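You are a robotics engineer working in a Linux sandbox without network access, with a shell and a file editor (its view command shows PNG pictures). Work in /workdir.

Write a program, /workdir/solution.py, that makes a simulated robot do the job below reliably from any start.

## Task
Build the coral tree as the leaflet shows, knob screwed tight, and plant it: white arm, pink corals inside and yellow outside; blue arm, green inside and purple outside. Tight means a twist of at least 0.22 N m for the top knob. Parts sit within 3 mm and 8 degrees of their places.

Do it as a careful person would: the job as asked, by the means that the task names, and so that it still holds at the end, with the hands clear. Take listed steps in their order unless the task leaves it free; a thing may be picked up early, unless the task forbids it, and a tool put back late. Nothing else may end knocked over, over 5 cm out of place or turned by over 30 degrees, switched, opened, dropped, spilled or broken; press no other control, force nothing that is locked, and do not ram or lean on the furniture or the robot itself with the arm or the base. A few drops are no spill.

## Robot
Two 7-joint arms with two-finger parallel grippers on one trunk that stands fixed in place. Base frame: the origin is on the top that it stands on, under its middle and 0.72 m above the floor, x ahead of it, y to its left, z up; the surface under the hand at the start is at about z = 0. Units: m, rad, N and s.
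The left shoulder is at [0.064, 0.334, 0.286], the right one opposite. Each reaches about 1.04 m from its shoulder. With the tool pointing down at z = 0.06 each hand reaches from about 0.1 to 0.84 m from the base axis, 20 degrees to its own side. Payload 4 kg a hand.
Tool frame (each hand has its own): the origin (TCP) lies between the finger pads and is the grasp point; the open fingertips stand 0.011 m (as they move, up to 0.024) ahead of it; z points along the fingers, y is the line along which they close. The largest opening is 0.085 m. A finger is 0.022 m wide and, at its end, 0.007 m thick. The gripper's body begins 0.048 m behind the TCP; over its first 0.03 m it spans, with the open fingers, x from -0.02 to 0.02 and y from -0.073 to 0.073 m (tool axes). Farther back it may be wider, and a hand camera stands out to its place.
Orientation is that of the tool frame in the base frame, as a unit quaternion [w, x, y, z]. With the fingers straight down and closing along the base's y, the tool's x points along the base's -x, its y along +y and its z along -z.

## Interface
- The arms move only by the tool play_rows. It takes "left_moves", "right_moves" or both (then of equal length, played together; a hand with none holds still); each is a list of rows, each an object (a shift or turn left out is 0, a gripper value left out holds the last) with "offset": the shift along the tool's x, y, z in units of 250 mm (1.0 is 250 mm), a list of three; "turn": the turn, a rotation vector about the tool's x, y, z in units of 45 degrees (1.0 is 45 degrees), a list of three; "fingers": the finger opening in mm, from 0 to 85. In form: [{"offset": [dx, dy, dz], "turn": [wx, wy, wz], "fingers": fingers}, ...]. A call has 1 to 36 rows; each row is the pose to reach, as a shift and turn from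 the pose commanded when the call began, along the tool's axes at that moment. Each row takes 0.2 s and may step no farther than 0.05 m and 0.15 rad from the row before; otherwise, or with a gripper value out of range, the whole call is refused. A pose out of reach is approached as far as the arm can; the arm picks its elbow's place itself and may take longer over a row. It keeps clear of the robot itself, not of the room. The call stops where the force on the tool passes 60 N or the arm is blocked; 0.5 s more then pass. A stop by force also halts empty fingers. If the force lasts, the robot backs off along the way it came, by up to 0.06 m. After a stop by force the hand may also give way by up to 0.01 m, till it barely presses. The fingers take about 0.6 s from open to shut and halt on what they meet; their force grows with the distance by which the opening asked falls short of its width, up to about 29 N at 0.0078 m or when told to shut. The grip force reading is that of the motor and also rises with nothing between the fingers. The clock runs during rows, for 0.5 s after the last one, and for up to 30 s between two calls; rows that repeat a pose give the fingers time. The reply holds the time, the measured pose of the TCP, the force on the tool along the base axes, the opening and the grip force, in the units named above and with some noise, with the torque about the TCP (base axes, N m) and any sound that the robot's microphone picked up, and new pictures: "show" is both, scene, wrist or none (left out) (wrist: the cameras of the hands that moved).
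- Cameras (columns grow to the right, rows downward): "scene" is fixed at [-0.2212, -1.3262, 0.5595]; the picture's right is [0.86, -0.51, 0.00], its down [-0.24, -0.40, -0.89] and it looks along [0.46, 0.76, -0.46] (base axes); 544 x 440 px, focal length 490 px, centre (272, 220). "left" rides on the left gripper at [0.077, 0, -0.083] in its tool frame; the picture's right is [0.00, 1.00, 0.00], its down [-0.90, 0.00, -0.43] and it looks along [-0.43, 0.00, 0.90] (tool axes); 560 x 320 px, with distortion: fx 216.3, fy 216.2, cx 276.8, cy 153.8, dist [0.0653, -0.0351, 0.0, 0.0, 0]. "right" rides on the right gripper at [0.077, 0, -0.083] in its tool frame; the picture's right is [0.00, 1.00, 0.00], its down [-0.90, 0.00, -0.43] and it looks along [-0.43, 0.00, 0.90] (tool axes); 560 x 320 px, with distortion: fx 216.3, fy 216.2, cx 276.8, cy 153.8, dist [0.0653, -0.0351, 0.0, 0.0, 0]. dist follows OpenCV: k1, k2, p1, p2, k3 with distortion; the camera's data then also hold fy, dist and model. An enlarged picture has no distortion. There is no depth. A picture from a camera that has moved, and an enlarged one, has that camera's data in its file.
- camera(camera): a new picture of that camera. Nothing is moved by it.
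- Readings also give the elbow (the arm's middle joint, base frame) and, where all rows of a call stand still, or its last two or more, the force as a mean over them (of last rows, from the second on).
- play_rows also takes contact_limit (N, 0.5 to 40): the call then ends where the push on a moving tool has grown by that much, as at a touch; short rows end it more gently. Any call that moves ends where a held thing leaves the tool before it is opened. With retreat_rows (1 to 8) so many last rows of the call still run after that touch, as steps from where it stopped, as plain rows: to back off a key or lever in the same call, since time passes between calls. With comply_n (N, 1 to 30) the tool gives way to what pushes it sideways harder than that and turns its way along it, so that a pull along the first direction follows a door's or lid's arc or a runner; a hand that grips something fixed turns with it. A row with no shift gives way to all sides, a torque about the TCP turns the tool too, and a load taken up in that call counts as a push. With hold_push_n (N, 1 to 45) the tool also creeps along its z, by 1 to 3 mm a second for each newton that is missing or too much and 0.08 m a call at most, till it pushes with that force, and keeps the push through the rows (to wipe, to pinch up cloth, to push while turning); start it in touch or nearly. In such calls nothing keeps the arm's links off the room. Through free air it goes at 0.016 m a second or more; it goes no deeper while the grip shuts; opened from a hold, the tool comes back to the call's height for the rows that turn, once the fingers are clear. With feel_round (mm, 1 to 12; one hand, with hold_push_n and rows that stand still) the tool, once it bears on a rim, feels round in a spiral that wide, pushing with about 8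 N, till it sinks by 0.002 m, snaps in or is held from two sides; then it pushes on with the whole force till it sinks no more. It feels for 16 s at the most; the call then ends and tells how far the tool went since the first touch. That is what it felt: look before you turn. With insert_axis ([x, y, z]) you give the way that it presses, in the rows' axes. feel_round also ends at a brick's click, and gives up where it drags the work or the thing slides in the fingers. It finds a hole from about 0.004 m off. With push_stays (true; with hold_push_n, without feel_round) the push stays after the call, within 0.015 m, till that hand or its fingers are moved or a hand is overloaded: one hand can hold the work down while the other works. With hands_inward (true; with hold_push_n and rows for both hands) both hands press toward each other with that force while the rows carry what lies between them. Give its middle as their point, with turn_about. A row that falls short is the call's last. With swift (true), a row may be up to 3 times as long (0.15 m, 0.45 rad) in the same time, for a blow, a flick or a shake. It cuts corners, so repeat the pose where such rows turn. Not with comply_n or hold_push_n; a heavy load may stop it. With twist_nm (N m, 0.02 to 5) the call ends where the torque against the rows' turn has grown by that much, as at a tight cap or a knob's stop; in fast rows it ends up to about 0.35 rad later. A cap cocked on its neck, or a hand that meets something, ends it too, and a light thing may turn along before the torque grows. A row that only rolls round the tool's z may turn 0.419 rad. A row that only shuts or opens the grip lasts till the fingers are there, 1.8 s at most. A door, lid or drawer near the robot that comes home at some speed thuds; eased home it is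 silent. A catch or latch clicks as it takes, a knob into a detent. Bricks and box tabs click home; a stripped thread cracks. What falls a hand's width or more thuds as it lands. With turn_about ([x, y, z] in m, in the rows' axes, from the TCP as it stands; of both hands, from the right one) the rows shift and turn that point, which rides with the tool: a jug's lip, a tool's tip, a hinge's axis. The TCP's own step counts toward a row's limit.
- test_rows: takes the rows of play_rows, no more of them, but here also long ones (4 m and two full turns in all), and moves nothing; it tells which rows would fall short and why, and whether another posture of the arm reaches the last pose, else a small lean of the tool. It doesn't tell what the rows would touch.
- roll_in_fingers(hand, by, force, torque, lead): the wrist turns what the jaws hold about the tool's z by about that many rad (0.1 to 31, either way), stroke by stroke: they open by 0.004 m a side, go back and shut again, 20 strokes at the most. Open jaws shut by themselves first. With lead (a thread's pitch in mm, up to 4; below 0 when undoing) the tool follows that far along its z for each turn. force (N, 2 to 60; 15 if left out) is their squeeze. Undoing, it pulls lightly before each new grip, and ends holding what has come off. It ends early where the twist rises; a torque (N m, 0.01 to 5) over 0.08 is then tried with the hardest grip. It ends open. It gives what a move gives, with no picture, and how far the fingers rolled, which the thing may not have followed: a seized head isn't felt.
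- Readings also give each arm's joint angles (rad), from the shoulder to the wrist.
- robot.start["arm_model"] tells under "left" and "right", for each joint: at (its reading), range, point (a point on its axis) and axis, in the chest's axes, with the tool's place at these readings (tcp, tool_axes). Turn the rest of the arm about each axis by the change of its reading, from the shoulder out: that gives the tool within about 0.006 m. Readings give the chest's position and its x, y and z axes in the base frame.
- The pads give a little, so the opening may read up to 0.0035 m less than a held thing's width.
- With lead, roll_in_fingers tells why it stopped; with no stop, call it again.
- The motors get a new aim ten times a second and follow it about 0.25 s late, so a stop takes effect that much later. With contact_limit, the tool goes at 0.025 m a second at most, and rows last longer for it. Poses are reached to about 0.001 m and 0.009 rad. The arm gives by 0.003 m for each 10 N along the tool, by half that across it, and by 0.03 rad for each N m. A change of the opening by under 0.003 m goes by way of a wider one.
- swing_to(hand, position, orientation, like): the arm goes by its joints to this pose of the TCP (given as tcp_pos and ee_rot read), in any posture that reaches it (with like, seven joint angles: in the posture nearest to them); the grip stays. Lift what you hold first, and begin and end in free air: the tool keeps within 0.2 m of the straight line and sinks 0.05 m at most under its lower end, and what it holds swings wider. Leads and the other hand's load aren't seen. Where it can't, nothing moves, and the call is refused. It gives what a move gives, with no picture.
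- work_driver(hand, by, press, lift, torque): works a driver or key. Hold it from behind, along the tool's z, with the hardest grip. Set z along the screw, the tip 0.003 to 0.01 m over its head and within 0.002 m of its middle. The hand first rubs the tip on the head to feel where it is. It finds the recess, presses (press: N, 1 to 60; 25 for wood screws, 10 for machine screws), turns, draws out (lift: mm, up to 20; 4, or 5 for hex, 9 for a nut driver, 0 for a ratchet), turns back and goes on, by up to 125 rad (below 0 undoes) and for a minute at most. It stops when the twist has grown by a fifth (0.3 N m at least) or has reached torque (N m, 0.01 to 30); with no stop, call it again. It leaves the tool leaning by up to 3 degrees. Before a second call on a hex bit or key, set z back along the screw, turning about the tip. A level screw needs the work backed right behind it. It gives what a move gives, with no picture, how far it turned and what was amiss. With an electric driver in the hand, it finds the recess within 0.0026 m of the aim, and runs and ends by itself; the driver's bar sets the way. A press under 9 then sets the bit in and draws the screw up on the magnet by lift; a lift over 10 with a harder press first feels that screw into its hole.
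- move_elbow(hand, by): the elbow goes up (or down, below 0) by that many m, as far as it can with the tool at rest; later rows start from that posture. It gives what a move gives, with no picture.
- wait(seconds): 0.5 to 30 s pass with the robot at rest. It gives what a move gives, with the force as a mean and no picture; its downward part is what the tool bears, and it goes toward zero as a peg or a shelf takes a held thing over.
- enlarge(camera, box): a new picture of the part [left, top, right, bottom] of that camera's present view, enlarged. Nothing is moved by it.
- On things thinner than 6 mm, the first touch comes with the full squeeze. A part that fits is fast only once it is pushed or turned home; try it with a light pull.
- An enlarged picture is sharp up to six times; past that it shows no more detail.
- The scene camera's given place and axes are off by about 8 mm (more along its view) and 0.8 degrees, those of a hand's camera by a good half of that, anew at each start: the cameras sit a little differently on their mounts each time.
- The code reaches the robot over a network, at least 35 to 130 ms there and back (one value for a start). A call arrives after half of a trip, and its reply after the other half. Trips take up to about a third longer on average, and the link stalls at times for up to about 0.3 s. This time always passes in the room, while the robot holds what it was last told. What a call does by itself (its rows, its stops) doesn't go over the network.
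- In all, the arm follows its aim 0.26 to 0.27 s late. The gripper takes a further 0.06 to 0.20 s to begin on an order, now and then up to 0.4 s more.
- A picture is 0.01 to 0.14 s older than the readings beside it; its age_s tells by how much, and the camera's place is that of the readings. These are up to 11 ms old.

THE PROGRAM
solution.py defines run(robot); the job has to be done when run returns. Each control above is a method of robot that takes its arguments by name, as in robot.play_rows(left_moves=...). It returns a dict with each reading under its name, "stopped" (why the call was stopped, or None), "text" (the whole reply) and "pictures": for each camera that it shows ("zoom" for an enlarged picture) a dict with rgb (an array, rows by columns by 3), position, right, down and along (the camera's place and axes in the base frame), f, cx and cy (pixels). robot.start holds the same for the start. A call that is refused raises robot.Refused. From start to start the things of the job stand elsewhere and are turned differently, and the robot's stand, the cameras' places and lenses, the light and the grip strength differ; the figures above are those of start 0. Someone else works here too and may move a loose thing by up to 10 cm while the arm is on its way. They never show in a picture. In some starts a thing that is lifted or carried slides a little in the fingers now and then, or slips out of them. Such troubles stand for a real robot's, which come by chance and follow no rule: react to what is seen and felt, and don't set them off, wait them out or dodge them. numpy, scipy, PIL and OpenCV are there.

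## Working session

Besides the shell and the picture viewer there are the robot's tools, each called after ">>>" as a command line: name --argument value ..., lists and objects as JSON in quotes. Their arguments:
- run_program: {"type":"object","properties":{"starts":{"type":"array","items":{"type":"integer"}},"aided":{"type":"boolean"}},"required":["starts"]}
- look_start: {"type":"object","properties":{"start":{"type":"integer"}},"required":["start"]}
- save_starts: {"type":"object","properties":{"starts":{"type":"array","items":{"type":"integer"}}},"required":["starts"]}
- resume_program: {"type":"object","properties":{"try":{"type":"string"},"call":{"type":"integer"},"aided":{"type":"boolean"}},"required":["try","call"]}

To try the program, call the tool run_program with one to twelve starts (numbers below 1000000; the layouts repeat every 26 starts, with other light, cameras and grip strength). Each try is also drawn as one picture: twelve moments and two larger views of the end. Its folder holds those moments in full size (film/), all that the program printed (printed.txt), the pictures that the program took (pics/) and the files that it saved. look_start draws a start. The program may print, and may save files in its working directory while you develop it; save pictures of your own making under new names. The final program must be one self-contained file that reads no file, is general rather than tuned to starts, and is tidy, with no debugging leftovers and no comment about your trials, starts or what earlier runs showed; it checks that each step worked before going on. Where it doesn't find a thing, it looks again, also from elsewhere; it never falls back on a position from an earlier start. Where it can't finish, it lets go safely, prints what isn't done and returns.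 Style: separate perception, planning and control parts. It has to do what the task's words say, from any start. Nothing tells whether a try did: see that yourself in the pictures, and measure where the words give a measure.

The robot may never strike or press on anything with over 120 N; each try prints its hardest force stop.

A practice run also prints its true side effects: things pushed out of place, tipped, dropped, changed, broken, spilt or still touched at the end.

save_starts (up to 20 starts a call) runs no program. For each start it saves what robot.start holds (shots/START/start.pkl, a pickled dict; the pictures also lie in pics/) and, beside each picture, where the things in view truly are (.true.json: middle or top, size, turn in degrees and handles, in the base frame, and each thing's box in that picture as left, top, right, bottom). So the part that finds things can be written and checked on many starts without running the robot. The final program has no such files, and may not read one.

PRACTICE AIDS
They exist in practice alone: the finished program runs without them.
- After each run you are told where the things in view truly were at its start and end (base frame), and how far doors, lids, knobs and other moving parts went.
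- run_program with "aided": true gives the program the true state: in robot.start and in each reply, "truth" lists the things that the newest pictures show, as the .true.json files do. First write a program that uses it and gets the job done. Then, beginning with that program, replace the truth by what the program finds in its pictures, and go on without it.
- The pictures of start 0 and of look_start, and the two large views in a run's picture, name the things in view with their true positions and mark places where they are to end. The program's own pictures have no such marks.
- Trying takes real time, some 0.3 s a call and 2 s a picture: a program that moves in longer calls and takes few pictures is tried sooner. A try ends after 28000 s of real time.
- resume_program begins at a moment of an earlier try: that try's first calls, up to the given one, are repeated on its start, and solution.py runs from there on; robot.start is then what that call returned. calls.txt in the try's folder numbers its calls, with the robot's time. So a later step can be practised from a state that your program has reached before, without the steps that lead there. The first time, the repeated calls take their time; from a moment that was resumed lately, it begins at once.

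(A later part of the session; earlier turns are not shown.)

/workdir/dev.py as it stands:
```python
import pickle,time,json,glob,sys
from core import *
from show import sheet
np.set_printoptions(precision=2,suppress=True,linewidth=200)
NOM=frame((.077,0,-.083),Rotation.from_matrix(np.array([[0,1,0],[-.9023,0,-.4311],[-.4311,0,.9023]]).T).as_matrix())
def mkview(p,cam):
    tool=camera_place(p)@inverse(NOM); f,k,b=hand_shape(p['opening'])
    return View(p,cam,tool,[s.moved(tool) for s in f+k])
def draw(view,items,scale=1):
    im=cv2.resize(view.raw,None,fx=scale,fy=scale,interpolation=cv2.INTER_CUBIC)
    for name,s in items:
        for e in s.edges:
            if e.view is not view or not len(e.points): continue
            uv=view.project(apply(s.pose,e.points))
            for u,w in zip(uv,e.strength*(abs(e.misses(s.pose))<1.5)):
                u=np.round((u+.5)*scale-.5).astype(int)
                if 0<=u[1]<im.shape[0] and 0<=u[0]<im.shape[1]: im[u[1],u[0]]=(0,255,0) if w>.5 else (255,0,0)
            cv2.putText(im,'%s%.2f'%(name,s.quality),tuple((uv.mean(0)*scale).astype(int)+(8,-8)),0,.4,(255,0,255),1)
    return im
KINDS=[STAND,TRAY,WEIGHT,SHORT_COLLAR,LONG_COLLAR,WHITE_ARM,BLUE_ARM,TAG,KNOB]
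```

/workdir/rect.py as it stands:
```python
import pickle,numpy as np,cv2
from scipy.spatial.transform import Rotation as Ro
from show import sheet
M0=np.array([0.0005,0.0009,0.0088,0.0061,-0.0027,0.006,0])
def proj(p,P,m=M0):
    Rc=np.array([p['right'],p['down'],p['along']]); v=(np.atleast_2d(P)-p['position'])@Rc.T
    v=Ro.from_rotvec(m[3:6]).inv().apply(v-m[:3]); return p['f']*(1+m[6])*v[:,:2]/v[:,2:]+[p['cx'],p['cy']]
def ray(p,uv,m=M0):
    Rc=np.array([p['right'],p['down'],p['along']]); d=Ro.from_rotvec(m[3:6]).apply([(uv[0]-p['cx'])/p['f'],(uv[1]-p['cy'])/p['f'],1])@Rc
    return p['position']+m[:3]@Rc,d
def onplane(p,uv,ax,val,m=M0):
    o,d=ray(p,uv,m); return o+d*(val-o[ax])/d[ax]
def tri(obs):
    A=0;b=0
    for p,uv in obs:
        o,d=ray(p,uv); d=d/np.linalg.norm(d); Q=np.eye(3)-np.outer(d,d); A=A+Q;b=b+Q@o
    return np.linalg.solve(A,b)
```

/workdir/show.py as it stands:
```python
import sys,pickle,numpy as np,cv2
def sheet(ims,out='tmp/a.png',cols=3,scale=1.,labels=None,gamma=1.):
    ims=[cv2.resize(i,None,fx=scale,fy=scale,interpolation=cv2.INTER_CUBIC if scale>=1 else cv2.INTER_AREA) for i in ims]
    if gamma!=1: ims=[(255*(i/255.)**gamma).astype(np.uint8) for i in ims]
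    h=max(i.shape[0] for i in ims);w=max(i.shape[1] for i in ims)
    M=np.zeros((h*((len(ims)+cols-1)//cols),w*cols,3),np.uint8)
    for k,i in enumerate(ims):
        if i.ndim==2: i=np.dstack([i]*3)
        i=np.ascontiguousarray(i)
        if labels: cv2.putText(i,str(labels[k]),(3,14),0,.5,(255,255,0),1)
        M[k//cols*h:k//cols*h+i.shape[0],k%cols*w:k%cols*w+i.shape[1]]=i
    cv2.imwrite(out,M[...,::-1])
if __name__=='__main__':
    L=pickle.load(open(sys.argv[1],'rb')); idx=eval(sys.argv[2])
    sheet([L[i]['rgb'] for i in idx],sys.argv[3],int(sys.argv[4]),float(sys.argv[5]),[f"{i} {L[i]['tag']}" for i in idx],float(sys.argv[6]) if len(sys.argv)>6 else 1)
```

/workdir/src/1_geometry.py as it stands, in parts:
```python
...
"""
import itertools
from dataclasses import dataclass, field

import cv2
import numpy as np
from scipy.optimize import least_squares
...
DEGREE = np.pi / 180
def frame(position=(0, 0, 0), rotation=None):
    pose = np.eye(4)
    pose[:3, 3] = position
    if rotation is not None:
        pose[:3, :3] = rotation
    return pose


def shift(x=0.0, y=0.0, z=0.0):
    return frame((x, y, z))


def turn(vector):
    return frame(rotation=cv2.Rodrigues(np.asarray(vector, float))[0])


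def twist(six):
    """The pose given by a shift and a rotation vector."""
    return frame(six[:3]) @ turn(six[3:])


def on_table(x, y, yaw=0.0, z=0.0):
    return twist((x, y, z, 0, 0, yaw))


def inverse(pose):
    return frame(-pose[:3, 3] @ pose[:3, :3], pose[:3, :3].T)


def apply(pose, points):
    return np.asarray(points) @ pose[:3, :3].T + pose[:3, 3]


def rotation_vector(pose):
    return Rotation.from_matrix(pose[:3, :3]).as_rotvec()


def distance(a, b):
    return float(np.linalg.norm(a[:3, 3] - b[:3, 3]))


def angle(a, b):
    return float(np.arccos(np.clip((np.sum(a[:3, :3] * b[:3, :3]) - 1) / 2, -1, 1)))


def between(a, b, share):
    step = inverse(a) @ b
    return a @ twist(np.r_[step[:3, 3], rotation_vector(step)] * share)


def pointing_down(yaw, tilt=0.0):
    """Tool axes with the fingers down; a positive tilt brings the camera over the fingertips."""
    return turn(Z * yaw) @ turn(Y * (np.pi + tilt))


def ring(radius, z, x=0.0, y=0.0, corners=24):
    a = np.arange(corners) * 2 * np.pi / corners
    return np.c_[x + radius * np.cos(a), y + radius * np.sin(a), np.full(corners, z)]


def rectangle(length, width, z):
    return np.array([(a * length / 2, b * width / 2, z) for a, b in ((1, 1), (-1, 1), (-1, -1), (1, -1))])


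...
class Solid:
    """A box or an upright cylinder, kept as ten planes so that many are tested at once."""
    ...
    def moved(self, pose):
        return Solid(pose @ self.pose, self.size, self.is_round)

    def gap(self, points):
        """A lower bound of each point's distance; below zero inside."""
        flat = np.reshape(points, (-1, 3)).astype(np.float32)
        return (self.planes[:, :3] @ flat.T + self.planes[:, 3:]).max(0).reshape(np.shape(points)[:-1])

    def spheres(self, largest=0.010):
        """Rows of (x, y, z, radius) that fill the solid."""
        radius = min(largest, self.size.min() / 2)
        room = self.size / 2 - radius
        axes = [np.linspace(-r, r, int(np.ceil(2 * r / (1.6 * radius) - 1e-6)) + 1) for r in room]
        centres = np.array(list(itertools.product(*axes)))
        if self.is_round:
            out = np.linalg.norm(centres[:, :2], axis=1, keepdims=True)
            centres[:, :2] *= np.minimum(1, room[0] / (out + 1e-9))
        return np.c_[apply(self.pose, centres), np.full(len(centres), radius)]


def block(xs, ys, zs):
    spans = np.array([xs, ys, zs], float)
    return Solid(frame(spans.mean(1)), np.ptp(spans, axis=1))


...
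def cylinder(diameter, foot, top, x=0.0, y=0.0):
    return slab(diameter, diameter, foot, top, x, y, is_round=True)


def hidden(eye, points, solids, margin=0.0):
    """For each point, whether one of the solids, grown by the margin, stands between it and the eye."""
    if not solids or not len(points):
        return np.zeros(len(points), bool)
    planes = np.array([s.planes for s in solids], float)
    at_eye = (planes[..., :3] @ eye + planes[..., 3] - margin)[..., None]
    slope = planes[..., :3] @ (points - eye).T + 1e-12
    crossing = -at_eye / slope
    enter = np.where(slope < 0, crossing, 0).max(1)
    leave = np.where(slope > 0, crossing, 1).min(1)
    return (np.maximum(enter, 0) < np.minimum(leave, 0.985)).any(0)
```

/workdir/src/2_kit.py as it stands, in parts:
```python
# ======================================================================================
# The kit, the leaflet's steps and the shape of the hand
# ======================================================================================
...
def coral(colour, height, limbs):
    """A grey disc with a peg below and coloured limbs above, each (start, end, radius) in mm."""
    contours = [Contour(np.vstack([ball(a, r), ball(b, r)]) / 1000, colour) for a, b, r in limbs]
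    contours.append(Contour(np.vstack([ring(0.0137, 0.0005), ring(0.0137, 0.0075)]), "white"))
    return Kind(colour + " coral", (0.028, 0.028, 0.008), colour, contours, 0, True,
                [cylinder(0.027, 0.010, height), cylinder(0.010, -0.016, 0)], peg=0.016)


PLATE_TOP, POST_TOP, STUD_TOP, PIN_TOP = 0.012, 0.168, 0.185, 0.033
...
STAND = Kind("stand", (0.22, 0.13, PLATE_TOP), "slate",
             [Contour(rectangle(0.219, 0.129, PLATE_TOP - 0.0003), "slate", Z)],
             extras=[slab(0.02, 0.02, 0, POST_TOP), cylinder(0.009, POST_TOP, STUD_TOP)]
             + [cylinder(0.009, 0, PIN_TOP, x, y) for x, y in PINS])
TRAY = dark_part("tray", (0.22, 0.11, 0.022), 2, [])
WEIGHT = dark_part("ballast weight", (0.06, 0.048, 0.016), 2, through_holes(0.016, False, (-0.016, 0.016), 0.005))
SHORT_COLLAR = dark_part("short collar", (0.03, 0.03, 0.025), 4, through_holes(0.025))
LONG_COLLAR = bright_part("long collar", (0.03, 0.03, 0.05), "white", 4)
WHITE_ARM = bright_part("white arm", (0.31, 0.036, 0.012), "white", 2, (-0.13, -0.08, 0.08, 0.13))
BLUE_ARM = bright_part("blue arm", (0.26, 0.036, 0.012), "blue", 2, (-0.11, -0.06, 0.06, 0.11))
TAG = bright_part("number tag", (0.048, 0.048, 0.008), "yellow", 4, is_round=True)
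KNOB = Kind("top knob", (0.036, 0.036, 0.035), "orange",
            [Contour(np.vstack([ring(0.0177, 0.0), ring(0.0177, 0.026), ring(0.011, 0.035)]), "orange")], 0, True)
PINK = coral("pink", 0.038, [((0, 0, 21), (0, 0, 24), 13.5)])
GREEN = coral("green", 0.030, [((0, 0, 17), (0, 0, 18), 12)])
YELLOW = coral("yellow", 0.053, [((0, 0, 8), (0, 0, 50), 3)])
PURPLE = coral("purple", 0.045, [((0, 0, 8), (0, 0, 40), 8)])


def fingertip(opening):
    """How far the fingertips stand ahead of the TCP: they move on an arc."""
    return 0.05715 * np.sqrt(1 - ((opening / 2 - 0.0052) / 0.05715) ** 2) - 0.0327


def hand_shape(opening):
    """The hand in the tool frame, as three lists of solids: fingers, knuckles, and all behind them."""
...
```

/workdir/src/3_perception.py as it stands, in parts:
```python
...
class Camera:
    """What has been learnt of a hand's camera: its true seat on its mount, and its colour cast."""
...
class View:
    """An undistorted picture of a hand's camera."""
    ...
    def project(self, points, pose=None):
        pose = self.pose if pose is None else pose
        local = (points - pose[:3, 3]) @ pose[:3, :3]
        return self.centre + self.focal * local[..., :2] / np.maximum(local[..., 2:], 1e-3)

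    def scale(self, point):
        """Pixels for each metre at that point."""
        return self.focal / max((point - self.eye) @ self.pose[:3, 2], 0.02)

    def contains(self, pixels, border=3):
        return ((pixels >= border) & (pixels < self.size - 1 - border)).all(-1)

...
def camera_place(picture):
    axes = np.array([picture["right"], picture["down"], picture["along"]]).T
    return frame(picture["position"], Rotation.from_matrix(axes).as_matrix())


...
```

```bash
cd /workdir && python show.py runs/005_start0/log.pkl "[75,76,77,78,79,80,81,82,68,70,72,74]" tmp/a.png 4 0.8 && python - <<'E'
import pickle
L=pickle.load(open('/workdir/runs/005_start0/log.pkl','rb'))
for i in [1,2,3,68,70,72,75,76,78,80]: print(i,L[i]['rgb'].shape,L[i].get('box'),L[i]['f'],L[i]['cx'],L[i]['cy'])
E
```

```text
1 (318, 560, 3) [np.float64(192.23114755509843), np.float64(69.5551559174329), np.float64(360.20251271705285), np.float64(237.52652107938735)] 412.9 281.2 160.5
2 (318, 560, 3) [np.float64(230.85885563312803), np.float64(110.14395993490862), np.float64(319.1806667759466), np.float64(198.46577107772717)] 782.8 288.2 158.3
3 (318, 560, 3) [np.float64(301.23479902844394), np.float64(128.52066121882063), np.float64(351.4046846568915), np.float64(178.6905468472682)] 1375.0 -30.8 164.0
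68 (320, 560, 3) None 216.3 276.8 153.8
70 (320, 560, 3) None 216.3 276.8 153.8
72 (320, 560, 3) None 216.3 276.8 153.8
75 (318, 560, 3) [np.float64(206.7779850748238), np.float64(83.6931066211465), np.float64(343.9539076581154), np.float64(220.8690292044381)] 505.0 285.2 164.2
76 (320, 560, 3) None 216.3 276.8 153.8
78 (320, 560, 3) None 216.3 276.8 153.8
80 (320, 560, 3) None 216.3 276.8 153.8
```

View /workdir/tmp/a.png

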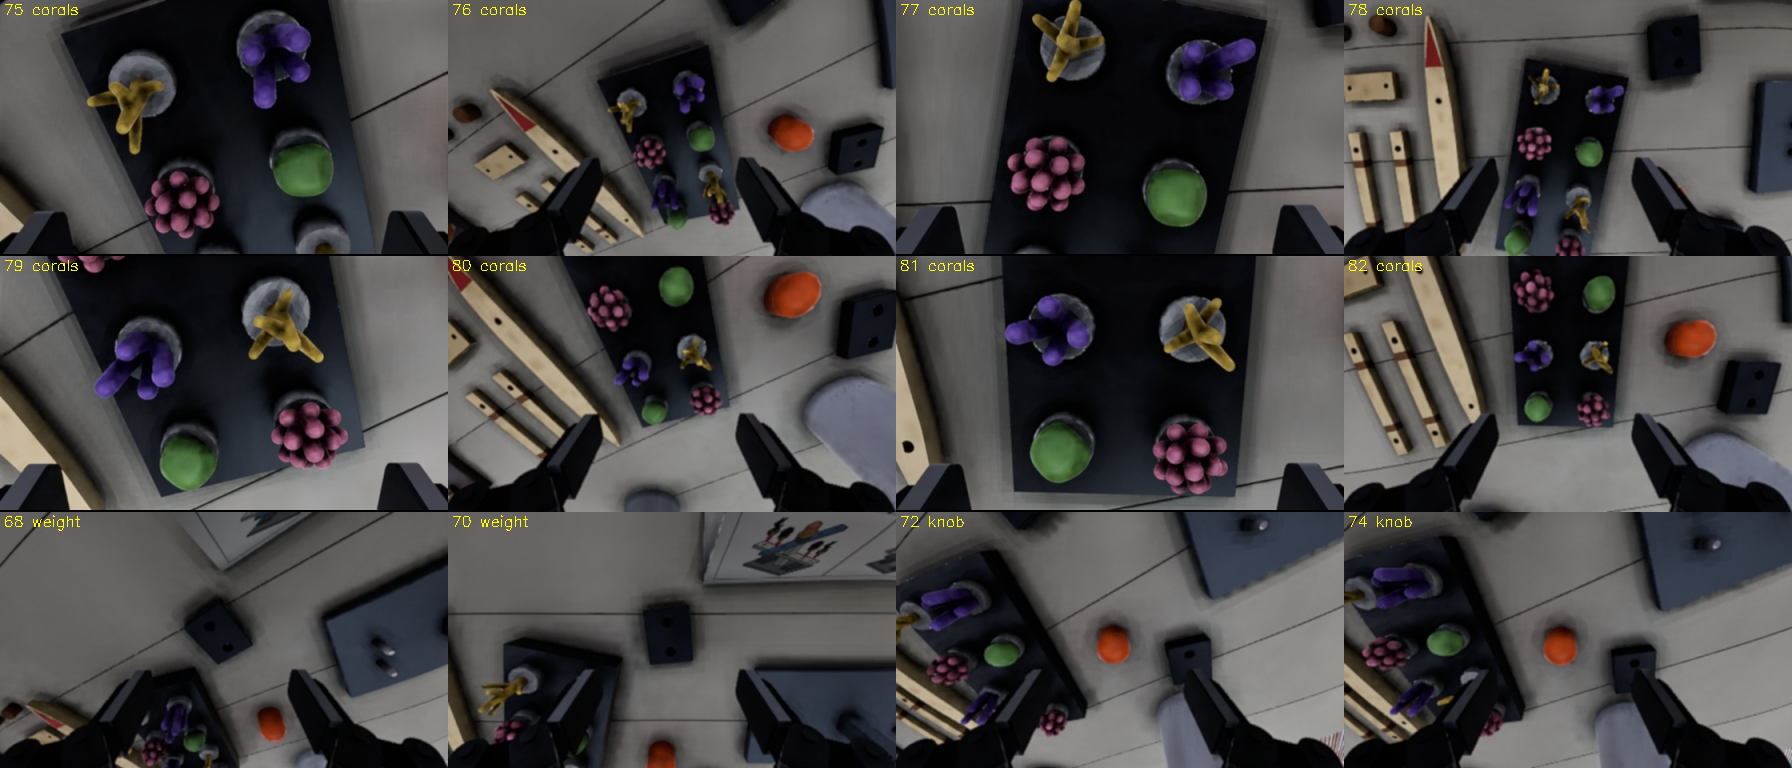

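```bash
cd /workdir && cat > t3.py <<'E'
from dev import *
from rect import M0,tri
L=pickle.load(open('runs/005_start0/log.pkl','rb'))
T=[t for t in json.load(open('shots/0/pics/000_scene.true.json'))['things'] if 'coral' in t['name']]
for t in T: print(t['name'],t['centre'],t['size'],t['yaw'])
cam=Camera(); cam.error=M0[:6]
V=[]
for i in (68,70,72,74,75,76,77,78,79,80,81,82):
    p=L[i]
    if 'dist' in p:
        K=np.array([[p['f'],0,p['cx']],[0,p['f'],p['cy']],[0,0,1]]); p['rgb']=cv2.undistort(p['rgb'],K,p['dist'])
    V.append(mkview(p,cam))
def px(i,x,y): return (L[i],(x/.8,y/.8))
init={'yellow':[tri([px(75,*a),px(77,b[0]-896,b[1])]) for a,b in (((122,127),(1068,45)),((92,101),(1037,12)),((158,86),(1100,41)),((135,148),(1051,77)),((147,95),(1076,4)))],
'purple':[tri([px(75,*a),px(77,b[0]-896,b[1])]) for a,b in (((264,97),(1188,58)),((252,50),(1188,88)),((296,37),(1220,88)),((299,72),(1243,50)))]}
ims=[]
for t in T:
    col=t['name'].split()[0]
    if col not in init: continue
    for v in V[4::2]+V[2:4]:
        c=v.project(np.array(t['centre'])); r=int(.035*v.scale(np.array(t['centre'])))
        if v.contains(c,10):
            im=cv2.getRectSubPix(v.raw,(2*r,2*r),tuple(c)); ims.append(cv2.resize(im,(220,220),interpolation=cv2.INTER_CUBIC))
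sheet(ims,cols=6,gamma=.7)
E
python t3.py
```

```text
pink coral [0.186, -0.188, 0.033] [0.028, 0.028, 0.054] -103.0
pink coral [0.304, -0.158, 0.033] [0.028, 0.028, 0.054] -53.0
yellow coral [0.356, -0.171, 0.041] [0.028, 0.029, 0.069] -103.0
yellow coral [0.238, -0.2, 0.041] [0.028, 0.029, 0.069] -53.0
green coral [0.199, -0.133, 0.029] [0.028, 0.028, 0.046] -103.0
green coral [0.291, -0.213, 0.029] [0.028, 0.028, 0.046] -53.0
purple coral [0.251, -0.146, 0.037] [0.031, 0.028, 0.061] -103.0
purple coral [0.343, -0.225, 0.037] [0.031, 0.028, 0.061] -53.0
```

View /workdir/tmp/a.png

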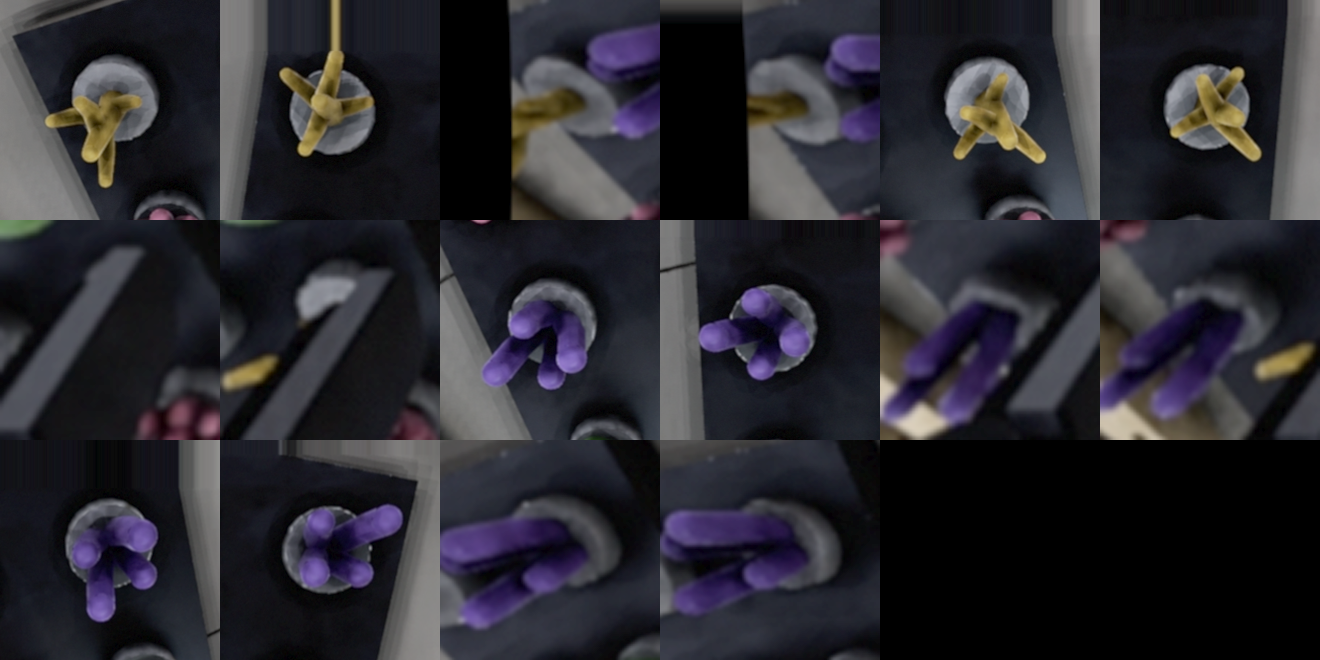

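```bash
cd /workdir && python - <<'E'
import re
p='src/1_geometry.py'; s=open(p).read()
s=s.replace("import itertools\nfrom dataclasses import dataclass, field\n","import itertools\nimport math\nfrom dataclasses import dataclass, field\nfrom functools import lru_cache\n")
s=s.replace('''def between(a, b, share):
    step = inverse(a) @ b
    return a @ twist(np.r_[step[:3, 3], rotation_vector(step)] * share)
''','''def step_between(a, b):
    """The shift and rotation vector that lead from a to b, in a's axes."""
    step = inverse(a) @ b
    return np.r_[step[:3, 3], rotation_vector(step)]


def straight(a, b):
    """Poses along the straight way from a to b."""
    n = math.ceil(max(distance(a, b) / 0.02, angle(a, b) / 0.12, 1))
    step = step_between(a, b)
    return [a @ twist(step * k / n) for k in range(n + 1)]


def lean(pose):
    """The angle between the pose's z and the vertical."""
    return math.acos(np.clip(pose[2, 2], -1, 1))
''')
s=s.replace('''    def gap(self, points):''','''    def grown(self, margin):
        return Solid(self.pose, self.size + 2 * margin, self.is_round)

    def corners(self):
        shape = ring(0.5, 0, corners=12) if self.is_round else rectangle(1, 1, 0)
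        return apply(self.pose, np.vstack([shape - Z / 2, shape + Z / 2]) * self.size)

    def gap(self, points):''')
s=s.replace('''        """Rows of (x, y, z, radius) that fill the solid."""''','''        """Rows of (x, y, z, radius) that fill the solid and mark its corners."""''')
s=s.replace('''        return np.c_[apply(self.pose, centres), np.full(len(centres), radius)]
''','''        return np.vstack([np.insert(apply(self.pose, centres), 3, radius, axis=1),
                          np.insert(self.corners(), 3, 0, axis=1)])
''')
s=s.replace('''def hidden(eye''','''def rod(start, end, diameter):
    along = np.subtract(end, start)
    axes = Rotation.align_vectors([along], [Z])[0].as_matrix()
    return Solid(frame(start + along / 2, axes), (diameter, diameter, np.linalg.norm(along)), is_round=True)


def hidden(eye''')
open(p,'w').write(s)

p='src/2_kit.py'; s=open(p).read()
s=s.replace("# The kit, the leaflet's steps and the shape of the hand","# The kit, the leaflet's steps and the shape of the robot")
s=s.replace('''def fingertip(opening):''','''CORALS = (PINK, GREEN, YELLOW, PURPLE)

LEAFLET_WIDTH, LEAFLET_SLOPE = 0.42, 62 * DEGREE
THREAD_LENGTH, THREAD_PITCH = 0.005, 0.001
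TIGHT = 0.22


@dataclass(eq=False)
class Step:
    """A step of the leaflet: a part sinks by `depth` into its seat, which is given in the frame of its base."""
    kind: Kind
    base: Kind
    seat: np.ndarray
    depth: float


def leaflet_steps():
    steps = [Step(WEIGHT, STAND, on_table(x, 0, 90 * DEGREE, PLATE_TOP), PIN_TOP - PLATE_TOP) for x in (-0.072, 0.072)]
    height = PLATE_TOP
    for kind, yaw in ((LONG_COLLAR, 0), (WHITE_ARM, 0), (LONG_COLLAR, 0), (BLUE_ARM, 90), (SHORT_COLLAR, 0), (TAG, 0)):
        steps.append(Step(kind, STAND, on_table(0, 0, yaw * DEGREE, height), STUD_TOP - height))
        height += kind.size[2]
    steps.append(Step(KNOB, STAND, shift(z=height + THREAD_LENGTH), STUD_TOP - height - THREAD_LENGTH))
    for kind, base, x in ((PINK, WHITE_ARM, 0.08), (YELLOW, WHITE_ARM, 0.13),
                          (GREEN, BLUE_ARM, 0.06), (PURPLE, BLUE_ARM, 0.11)):
        steps += [Step(kind, base, shift(side * x, 0, base.size[2]), kind.peg) for side in (-1, 1)]
    return steps


STEPS = leaflet_steps()
KIT = [STAND, TRAY] + [step.kind for step in STEPS]

CAMERA_MOUNT = shift(0.077, 0, -0.0827) @ turn(Y * -25.5 * DEGREE) @ turn(Z * 90 * DEGREE)
TRUNK = [cylinder(0.11, 0, 0.1), block((-0.12, 0.08), (-0.03, 0.03), (0, 0.105)), rod((0, 0, 0.1), (-0.2, 0, 0.85), 0.06)]


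def fingertip(opening):''').replace('''PURPLE = coral("purple", 0.045, [((0, 0, 8), (0, 0, 40), 8)])


CORALS''','''PURPLE = coral("purple", 0.045, [((0, 0, 8), (0, 0, 40), 8)])
CORALS''')
s=s.rstrip('\n')+'''


class Kinematics:
    """An arm whose shoulder axes meet, as do those of its wrist; with all joints at zero it points straight up."""

    def __init__(self, model, chest):
        placed, points, axes = chest, [], []
        for reading, point, axis in zip(model["at"], model["point"], np.array(model["axis"])):
            points.append(apply(placed, point))
            axes.append(placed[:3, :3] @ axis)
            placed = placed @ frame(point) @ turn(-reading * axis) @ inverse(frame(point))
        tool = placed @ frame(model["tcp"], np.transpose(model["tool_axes"]))
        self.signs = np.sign(np.sum(axes, axis=1))
        self.shoulder = np.r_[points[0][:2], points[1][2]]
        self.lengths = np.diff([points[1][2], points[3][2], points[5][2], tool[2, 3]])
        self.flange = frame(rotation=tool[:3, :3])
        self.low, self.high = np.transpose(model["range"])
        self.column = cylinder(0.115, 0, self.shoulder[2] + 0.14, *self.shoulder[:2])

    def forward(self, joints):
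        """The places of the elbow and the wrist, and the tool's pose."""
        a = self.signs * joints
        pose, places = frame(self.shoulder), []
        for k, length in enumerate(self.lengths):
            pose = pose @ turn(Z * a[2 * k]) @ turn(Y * a[2 * k + 1]) @ shift(z=length)
            places.append(pose[:3, 3])
        return places[0], places[1], pose @ turn(Z * a[6]) @ self.flange

    def wrist(self, tool):
        return tool[:3, 3] - self.lengths[2] * tool[:3, 2]

    def solve(self, tool, near=None):
        """The joint angles that give this pose with the elbow up, or None; `near` keeps the wrist from flipping."""
        upper, fore, _ = self.lengths
        x, y, z = self.wrist(tool) - self.shoulder
        bend = (x * x + y * y + z * z - upper ** 2 - fore ** 2) / (2 * upper * fore)
        if abs(bend) > 0.95:
            return None
        swing, elbow = math.atan2(y, x), math.acos(bend)
        lift = math.atan2(math.hypot(x, y), z) - math.atan2(fore * math.sin(elbow), upper + fore * bend)
        rest = (turn(Z * swing) @ turn(Y * (lift + elbow))).T @ tool @ self.flange.T
        side = math.copysign(1, rest[0, 2] if near is None else
                             rest[0, 2] * math.cos(near[4]) + rest[1, 2] * math.sin(self.signs[4] * near[4]))
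        return self.signs * (swing, lift, 0, elbow, math.atan2(side * rest[1, 2], side * rest[0, 2]),
                             side * math.acos(max(-1, min(1, rest[2, 2]))),
                             math.atan2(side * rest[2, 1], -side * rest[2, 0]))

    def strain(self, joints):
        """A cost that rises near the joints' ends."""
        if joints is None:
            return math.inf
        left = np.minimum(joints - self.low, self.high - joints)
        left[3] = min(left[3], joints[3] - 0.3)
        return math.inf if left.min() < 0.03 else float((np.maximum(1 - left / 0.25, 0) ** 2).sum())

    def links(self, joints):
        """The column, the upper arm and the forearm as solids."""
        elbow, wrist, tool = self.forward(joints)
        ends = np.vstack([np.linspace(self.shoulder, elbow, 4), wrist, apply(tool, -0.15 * Z)])
        return [self.column] + [rod(a, b, 0.1) for a, b in zip(ends, ends[1:])]

'''
open(p,'w').write(s)
E
cat > src/5_planning.py <<'E'

# ======================================================================================
# Planning
# ======================================================================================

AMPLE = 0.015       # more clearance than this counts for nothing
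TILTS = (0, 12, -12, 24, -24, 35, -35, 45, -45, -52, 62, 70)


@dataclass(eq=False)
class Grip:
    tool: np.ndarray        # in the frame of the thing
    width: float
    cost: float


@dataclass(eq=False)
class Seat:
    """Where a thing is to go: it fits there in that many turns about z, and sinks by `depth` on the way."""
    pose: np.ndarray
    turns: int
    depth: float = 0.0
    base: Thing = None


@dataclass(eq=False)
class Pick:
    grasp: np.ndarray
    hover: np.ndarray
    opening: float
    cost: float


@dataclass(eq=False)
class Transfer:
    arm: "Arm"
    thing: Thing
    grip: Grip
    pick: Pick
    seat: Seat
    turned: np.ndarray      # the thing's pose in the frame of the seat
    cost: float


@lru_cache(None)
def grips(kind):
    """The ways to hold the kind's body between the pads, best first."""
    found = []
    for yaw in np.arange(0, 360, 15 if kind.is_round else 90):
        length, width = kind.size[:2] if yaw % 180 == 0 else kind.size[1::-1]
        if width > 0.065:
            continue
        pad = np.array(list(itertools.product(np.linspace(-0.011, 0.011, 23), [0], np.linspace(-0.036, 0, 37))))
        for tilt in TILTS:
            axes = pointing_down(0, tilt * DEGREE)
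            points = apply(axes, pad + Z * fingertip(width))
            height = kind.grip_floor - points[:, 2].min()
            middle = points[points[:, 2] + height < kind.size[2], 0].mean()
            for offset in (0, 0.03, -0.03, 0.045, -0.045, 0.065, -0.065) if length > 0.1 else (0,):
                cost = (tilt / (45 if kind.size[2] > 0.02 else 28)) ** 2 + (offset / 0.06) ** 2
                found.append(Grip(turn(Z * yaw * DEGREE) @ shift(offset - middle, 0, height) @ axes, width, cost))
    return sorted(found, key=lambda grip: grip.cost)


def sphere_cloud(solids, margin):
    return np.vstack([solid.spheres() for solid in solids]) + (0, 0, 0, margin)


@lru_cache(None)
def hand_spheres(millimetres):
    return [sphere_cloud(solids, margin)
            for solids, margin in zip(hand_shape(millimetres / 1000), (0.0005, 0.003, 0.007))]


@lru_cache(None)
def load_spheres(kind):
    return sphere_cloud(kind.solids, 0.0)


class Room:
    """Solids to keep clear of."""

    def __init__(self, solids):
        self.planes = np.array([solid.planes for solid in solids]).reshape(-1, 10, 4)
        self.low = np.array([solid.low for solid in solids]).reshape(-1, 3)
        self.high = np.array([solid.high for solid in solids]).reshape(-1, 3)

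    def slack(self, spheres, pose=np.eye(4), margin=0.0):
        """The least gap, beyond the margin, between these spheres and the solids."""
        centres = apply(pose, spheres[:, :3]).astype(np.float32)
        reach = spheres[:, 3].max() + margin + AMPLE
        near = self.planes[((self.low < centres.max(0) + reach) & (self.high > centres.min(0) - reach)).all(1)]
        if not len(near):
            return AMPLE
        return min(AMPLE, ((near[..., :3] @ centres.T + near[..., 3:]).max(1) - spheres[:, 3]).min() - margin)

    def hand_cost(self, poses, opening, margin=0.0):
        """A cost that rises as the hand comes near anything on its way through the poses; endless if it touches."""
        fingers, *others = hand_spheres(round(opening * 1000))
        least = AMPLE
        for pose in poses:
            least = min([least] + [self.slack(spheres, pose, margin) for spheres in others])
            if least < 0 or self.slack(fingers, pose, margin) < 0:
                return math.inf
        return (1 - least / AMPLE) ** 2

    def load_passes(self, kind, poses, margin):
        return all(self.slack(load_spheres(kind), pose, margin) >= 0 for pose in poses)

    def links_pass(self, kinematics, joints):
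        elbow, wrist, tool = kinematics.forward(joints)
        centres = np.vstack([np.linspace(elbow, wrist, 9), np.linspace(wrist, apply(tool, -0.19 * Z), 4)])
        return self.slack(np.insert(centres, 3, 0.06, axis=1)) >= 0


def reach_cost(kinematics, poses):
    """The worst strain on the joints on the way through the poses."""
    worst, joints = 0.0, None
    for pose in poses:
        before, joints = joints, kinematics.solve(pose, joints)
        worst = max(worst, kinematics.strain(joints))
        if worst == math.inf:
            break
        if before is not None and abs(joints - before).max() > 0.3:
            worst = math.inf if abs(joints - before).max() > 2 else max(worst, 2.0)
    return worst


def way_cost(arm, room, poses, opening):
    """The cost of a straight way that leads from free air in to the work."""
    cost = reach_cost(arm.kinematics, poses)
    if cost < math.inf:
        cost += room.hand_cost(poses[::-1], opening)
    if cost < math.inf and room.links_pass(arm.kinematics, arm.kinematics.solve(poses[-1])):
        return cost
    return math.inf


def joint_travel(a, b):
    return float(abs(a - b) @ (0.1, 0.1, 0.0, 0.1, 0.05, 0.05, 0.05))


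def release_opening(grip):
    return grip.width + 0.012


def above_seat(pose, seat):
    return shift(z=seat.depth + 0.03) @ pose


class Planner:
    def __init__(self, scene, arms):
        self.scene, self.arms = scene, arms

    def room(self, arm, without=(), extra=()):
        """What this arm has to keep clear of while the other one is parked."""
        solids = self.scene.obstacles(without) + [arm.kinematics.column] + list(extra)
        for other in self.arms:
            if other is not arm:
                pose = self.parking_pose(other)
                solids += other.kinematics.links(other.kinematics.solve(pose)) + [cylinder(0.2, -0.18, 0.02).moved(pose)]
        return Room(solids)

    @staticmethod
    def parking_pose(arm):
        x, y, _ = arm.kinematics.shoulder
        return on_table(x, y, math.copysign(65 * DEGREE, y)) @ shift(0.28, 0, 0.45) @ pointing_down(np.pi)

    def pick(self, arm, room, thing, grip, pose=None):
        """The best way in to take the thing with this grip, or None."""
        pose = thing.pose if pose is None else pose
        grasp = pose @ grip.tool
        if grasp[2, 2] > -0.25 or arm.kinematics.strain(arm.kinematics.solve(grasp)) == math.inf:
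            return None
        ways = [(Z, 0.0)] + [(-grasp[:3, 2], 0.5)] * (grasp[2, 2] > -0.97 and not thing.kind.peg)
        for (away, way_price), (gap, gap_price) in itertools.product(ways, ((0.011, 0.0), (0.007, 0.3), (0.004, 1.0))):
            hover = frame(0.08 * away) @ grasp
            way, opening = straight(hover, grasp), grip.width + 2 * gap
            cost = way_cost(arm, room, way, opening)
            if cost < math.inf:
                cost += room.hand_cost([grasp], grip.width) + room.hand_cost(straight(hover, shift(z=0.1) @ hover), opening)
            if cost < math.inf and room.load_passes(
                    thing.kind, [frame(p[:3, 3] - grasp[:3, 3]) @ pose for p in way[:-1]], -0.006):
                return Pick(grasp, hover, opening, cost + way_price + gap_price)
        return None

    def put_cost(self, arm, room, tool, grip, seat):
        if arm.kinematics.strain(arm.kinematics.solve(tool)) == math.inf:
            return math.inf
        return way_cost(arm, room, straight(above_seat(tool, seat), tool), release_opening(grip))

    def transfer(self, thing, seat, pose=None, extra=(), limit=math.inf):
        """The best way to bring the thing to the seat with one grip, or None if none costs less than the limit."""
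        best = None
        turns = [turn(Z * 2 * np.pi * k / seat.turns) for k in range(seat.turns)]
        for arm in sorted(self.arms, key=lambda a: a.price):
            room, known = self.room(arm, [thing], extra), {}
            for grip in grips(thing.kind):
                if arm.price + grip.cost >= limit:
                    break
                if thing.kind is KNOB and seat.base and grip.tool[2, 2] > -0.999:
                    continue
                puts = []
                for turned in turns:
                    tool = seat.pose @ turned @ grip.tool
                    key = (tool + 2).round(4).tobytes()
                    if key not in known:
                        known[key] = self.put_cost(arm, room, tool, grip, seat), arm.kinematics.solve(tool)
                    if arm.price + grip.cost + known[key][0] < limit:
                        puts.append((turned, *known[key]))
                pick = puts and self.pick(arm, room, thing, grip, pose)
                if not pick:
                    continue
                at_pick = arm.kinematics.solve(pick.hover)
                for turned, put_cost, at_put in puts:
                    cost = (arm.price + grip.cost + pick.cost + put_cost
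                            + joint_travel(arm.joints, at_pick) + joint_travel(at_pick, at_put))
                    if cost < limit:
                        best, limit = Transfer(arm, thing, grip, pick, seat, turned, cost), cost
        return best

    def route(self, arm, goal):
        """The lowest clear way to the goal: (pose to rise to, pose to swing to), or None."""
        room, kinematics = self.room(arm), arm.kinematics

        def is_clear(poses, margin):
            return room.hand_cost(poses, arm.opening, margin) < math.inf and (
                not arm.load or room.load_passes(arm.load.kind, [pose @ arm.in_hand for pose in poses], margin))

        def is_free(a, b):
            return distance(a, b) < 0.001 or (
                reach_cost(kinematics, straight(b, a)[:-1]) < math.inf and is_clear(straight(a, b)[1:], 0.0))

        start, end = arm.pose, goal
        for height in (0.0, 0.14, 0.18, 0.22, 0.26, 0.30, 0.34, 0.38, 0.42, 0.47):
            start, end = (higher if is_free(low, higher) else before for low, before, higher in (
                (arm.pose, start, self.raised(arm, arm.pose, height)), (goal, end, self.raised(arm, goal, height))))
            first = arm.joints if distance(start, arm.pose) < 0.001 else kinematics.solve(start)
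            last = kinematics.solve(end)
            if last is None:
                return None
            postures = np.linspace(first, last, 3 + int(abs(last - first).max() / 0.06))[1:-1]
            if (is_clear([kinematics.forward(joints)[2] for joints in postures], 0.018)
                    and all(room.links_pass(kinematics, joints) for joints in postures[::2])):
                return start, end
        return None

    @staticmethod
    def raised(arm, pose, height):
        """The pose brought up to that height, and drawn toward the shoulder if the arm would be too short."""
        if height < pose[2, 3] + 0.01:
            return pose
        pose = shift(z=height - pose[2, 3]) @ pose
        out = arm.kinematics.wrist(pose) - arm.kinematics.shoulder
        allowed = math.sqrt(max((0.96 * sum(arm.kinematics.lengths[:2])) ** 2 - out[2] ** 2, 0.01))
        return shift(*out[:2] * min(allowed / np.linalg.norm(out[:2]) - 1, 0)) @ pose

    def viewpoint(self, arm, point, away, shun=()):
        """A pose from which the camera looks down on the point from that far, and its cost; or (None, inf).

        Poses that are turned like one of those to shun cost more.
        """
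        room, solids = self.room(arm), self.scene.blockers()
        solids = [solid for solid in solids if solid.gap(point) > 0.01] + [a.kinematics.column for a in self.arms]
        sights = np.vstack([Z] + [ring(math.sin(a * DEGREE), math.cos(a * DEGREE), corners=8) for a in (14, 28, 42)])
        options = []
        for yaw, tilt in itertools.product(range(0, 360, 30), (25, 5)):
            axes = pointing_down(yaw * DEGREE, tilt * DEGREE)
            likeness = sum(1 + math.cos(angle(axes, other)) for other in shun)
            for sight in sights:
                pose = frame(point + away * sight) @ axes @ frame(-CAMERA_MOUNT[:3, 3])
                x, y, z = apply(inverse(pose @ CAMERA_MOUNT), point)
                joints = arm.kinematics.solve(pose)
                strain = arm.kinematics.strain(joints)
                if strain < math.inf and abs(x) < 0.75 * z and -0.45 * z < y < 0.3 * z:
                    cost = 6 * (1 - sight[2]) + 2 * (y / z) ** 2 + joint_travel(arm.joints, joints)
                    options.append((cost + strain + likeness, pose, joints))
        for cost, pose, joints in sorted(options, key=lambda option: option[0]):
            eye = apply(pose, CAMERA_MOUNT[:3, 3])
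            if (room.hand_cost([pose], arm.opening, 0.025) < math.inf and room.links_pass(arm.kinematics, joints)
                    and not hidden(eye, point[None], solids, 0.008)[0]):
                return pose, cost
        return None, math.inf

E
cat > src/6_control.py <<'E'

# ======================================================================================
# Control
# ======================================================================================

ROW_TIME, MOST_ROWS, WIDE_OPEN = 0.2, 36, 0.085


class Mishap(Exception):
    """Something did not go as planned; the step may be tried again."""


class Arm:
    """One arm with its hand and camera.

    The place that comes with a picture is truer than the joints' reading of the tool, so the poses
    that go in and out are corrected by the difference last seen between the two.
    """

    def __init__(self, robot, side):
        start = robot.start
        self.robot, self.side = robot, side
        self.kinematics = Kinematics(start["arm_model"][side],
                                     frame(start["chest position"], np.transpose(start["chest axes"])))
        self.camera, self.lens = Camera(), start["pictures"][side]
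        self.load = self.in_hand = None
        self.is_parked = False
        self.bias = np.zeros(6)
        self.read(start)
        self.aim = self.reading

    @property
    def price(self):
        """What it costs to bring this arm to work."""
        return 1.0 * self.is_parked + 1.0 * (not self.camera.is_calibrated)

    @property
    def pose(self):
        return self.biased(self.reading, self.bias)

    @staticmethod
    def biased(pose, bias):
        return frame(pose[:3, 3] + bias[:3], (turn(bias[3:]) @ pose)[:3, :3])

    def read(self, reply):
        def value(name):
            return np.array(reply[f"{self.side}_{name}"], float)

        self.reading = frame(value("tcp_pos"), Rotation.from_quat(np.roll(value("ee_rot"), -1)).as_matrix())
        self.joints, self.torque, self.opening = value("joint angles"), value("torque"), float(value("opening"))
        self.force = value("mean force" if f"{self.side}_mean force" in reply else "force")
        return reply

    def play(self, steps, opening=None, **options):
        """Plays rows, each a shift and rotation vector from the present aim. Gives why they stopped, or None."""
        rows = [{"offset": list(step[:3] / 0.25), "turn": list(step[3:] / (45 * DEGREE))} for step in steps]
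        if opening is not None:
            rows = [{**row, "fingers": 1000 * min(opening, WIDE_OPEN)} for row in rows]
        stopped = self.read(self.robot.play_rows(**{self.side + "_moves": rows}, **options))["stopped"]
        done, whole = step_between(self.aim, self.reading), steps[-1]
        weights = whole * (1, 1, 1, 0.01, 0.01, 0.01)
        self.aim = self.aim @ twist(whole * (done @ weights / (whole @ weights + 1e-12) if stopped else 1))
        if distance(self.aim, self.reading) > 0.006 or angle(self.aim, self.reading) > 0.05:
            self.aim = self.reading
            return stopped or "the arm fell short"
        return stopped

    def move(self, goal, speed=0.2, **options):
        """Goes straight to the goal and eases in. Gives why it stopped on the way, or None."""
        while True:
            step = step_between(self.aim, self.biased(goal, -self.bias))
            n = math.ceil(max(np.linalg.norm(step[:3]) / (speed * ROW_TIME), np.linalg.norm(step[3:]) / 0.13, 1))
            shares = np.r_[np.arange(1, n), [n - 0.3] * (speed > 0.03), n] / n
            stopped = self.play([step * share for share in shares[:MOST_ROWS]], **options)
            if stopped or len(shares) <= MOST_ROWS:
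                return stopped

    def go(self, goal, speed=0.2):
        """A straight move through free air."""
        stopped = self.move(goal, speed)
        if stopped:
            raise Mishap(stopped)

    def swing(self, goal):
        aim = self.biased(goal, -self.bias)
        quaternion = np.roll(Rotation.from_matrix(aim[:3, :3]).as_quat(), 1)
        try:
            stopped = self.read(self.robot.swing_to(hand=self.side, position=list(aim[:3, 3]), orientation=list(quaternion),
                                                    like=list(self.kinematics.solve(goal))))["stopped"]
        except self.robot.Refused as refusal:
            raise Mishap(str(refusal)) from refusal
        self.aim = self.reading if stopped else aim
        if stopped:
            raise Mishap(stopped)

    def set_fingers(self, opening):
        self.play([np.zeros(6)], opening)

    def photograph(self, points=None):
        """A view that is enlarged to show these points; without any, the widest view."""
        height, width = self.lens["rgb"].shape[:2]
        size = np.array([width, height])
        low, high = np.zeros(2), size
        if points is not None:
            local = apply(inverse(self.pose @ CAMERA_MOUNT @ twist(self.camera.error)), points)
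            pixels = (self.lens["cx"], self.lens["cy"]) + self.lens["f"] * local[:, :2] / np.maximum(local[:, 2:], 0.01)
            pixels = np.clip(pixels, 0, size)
            half = size * max((np.ptp(pixels, axis=0) / size).max(), 0.3) / 2
            middle = np.clip((pixels.min(0) + pixels.max(0)) / 2, half, size - half)
            low, high = middle - half, middle + half
        picture = self.robot.enlarge(camera=self.side, box=[round(edge) for edge in (*low, *high)])["pictures"]["zoom"]
        tool = camera_place(picture) @ inverse(CAMERA_MOUNT)
        self.bias = np.r_[tool[:3, 3] - self.reading[:3, 3], rotation_vector(tool @ inverse(self.reading))]
        fingers, knuckles, _ = hand_shape(self.opening)
        own = [solid.moved(tool) for solid in fingers + knuckles] + self.kinematics.links(self.joints)[1:4]
        return View(picture, self.camera, tool, own)

E
```

```text
(no output)
```

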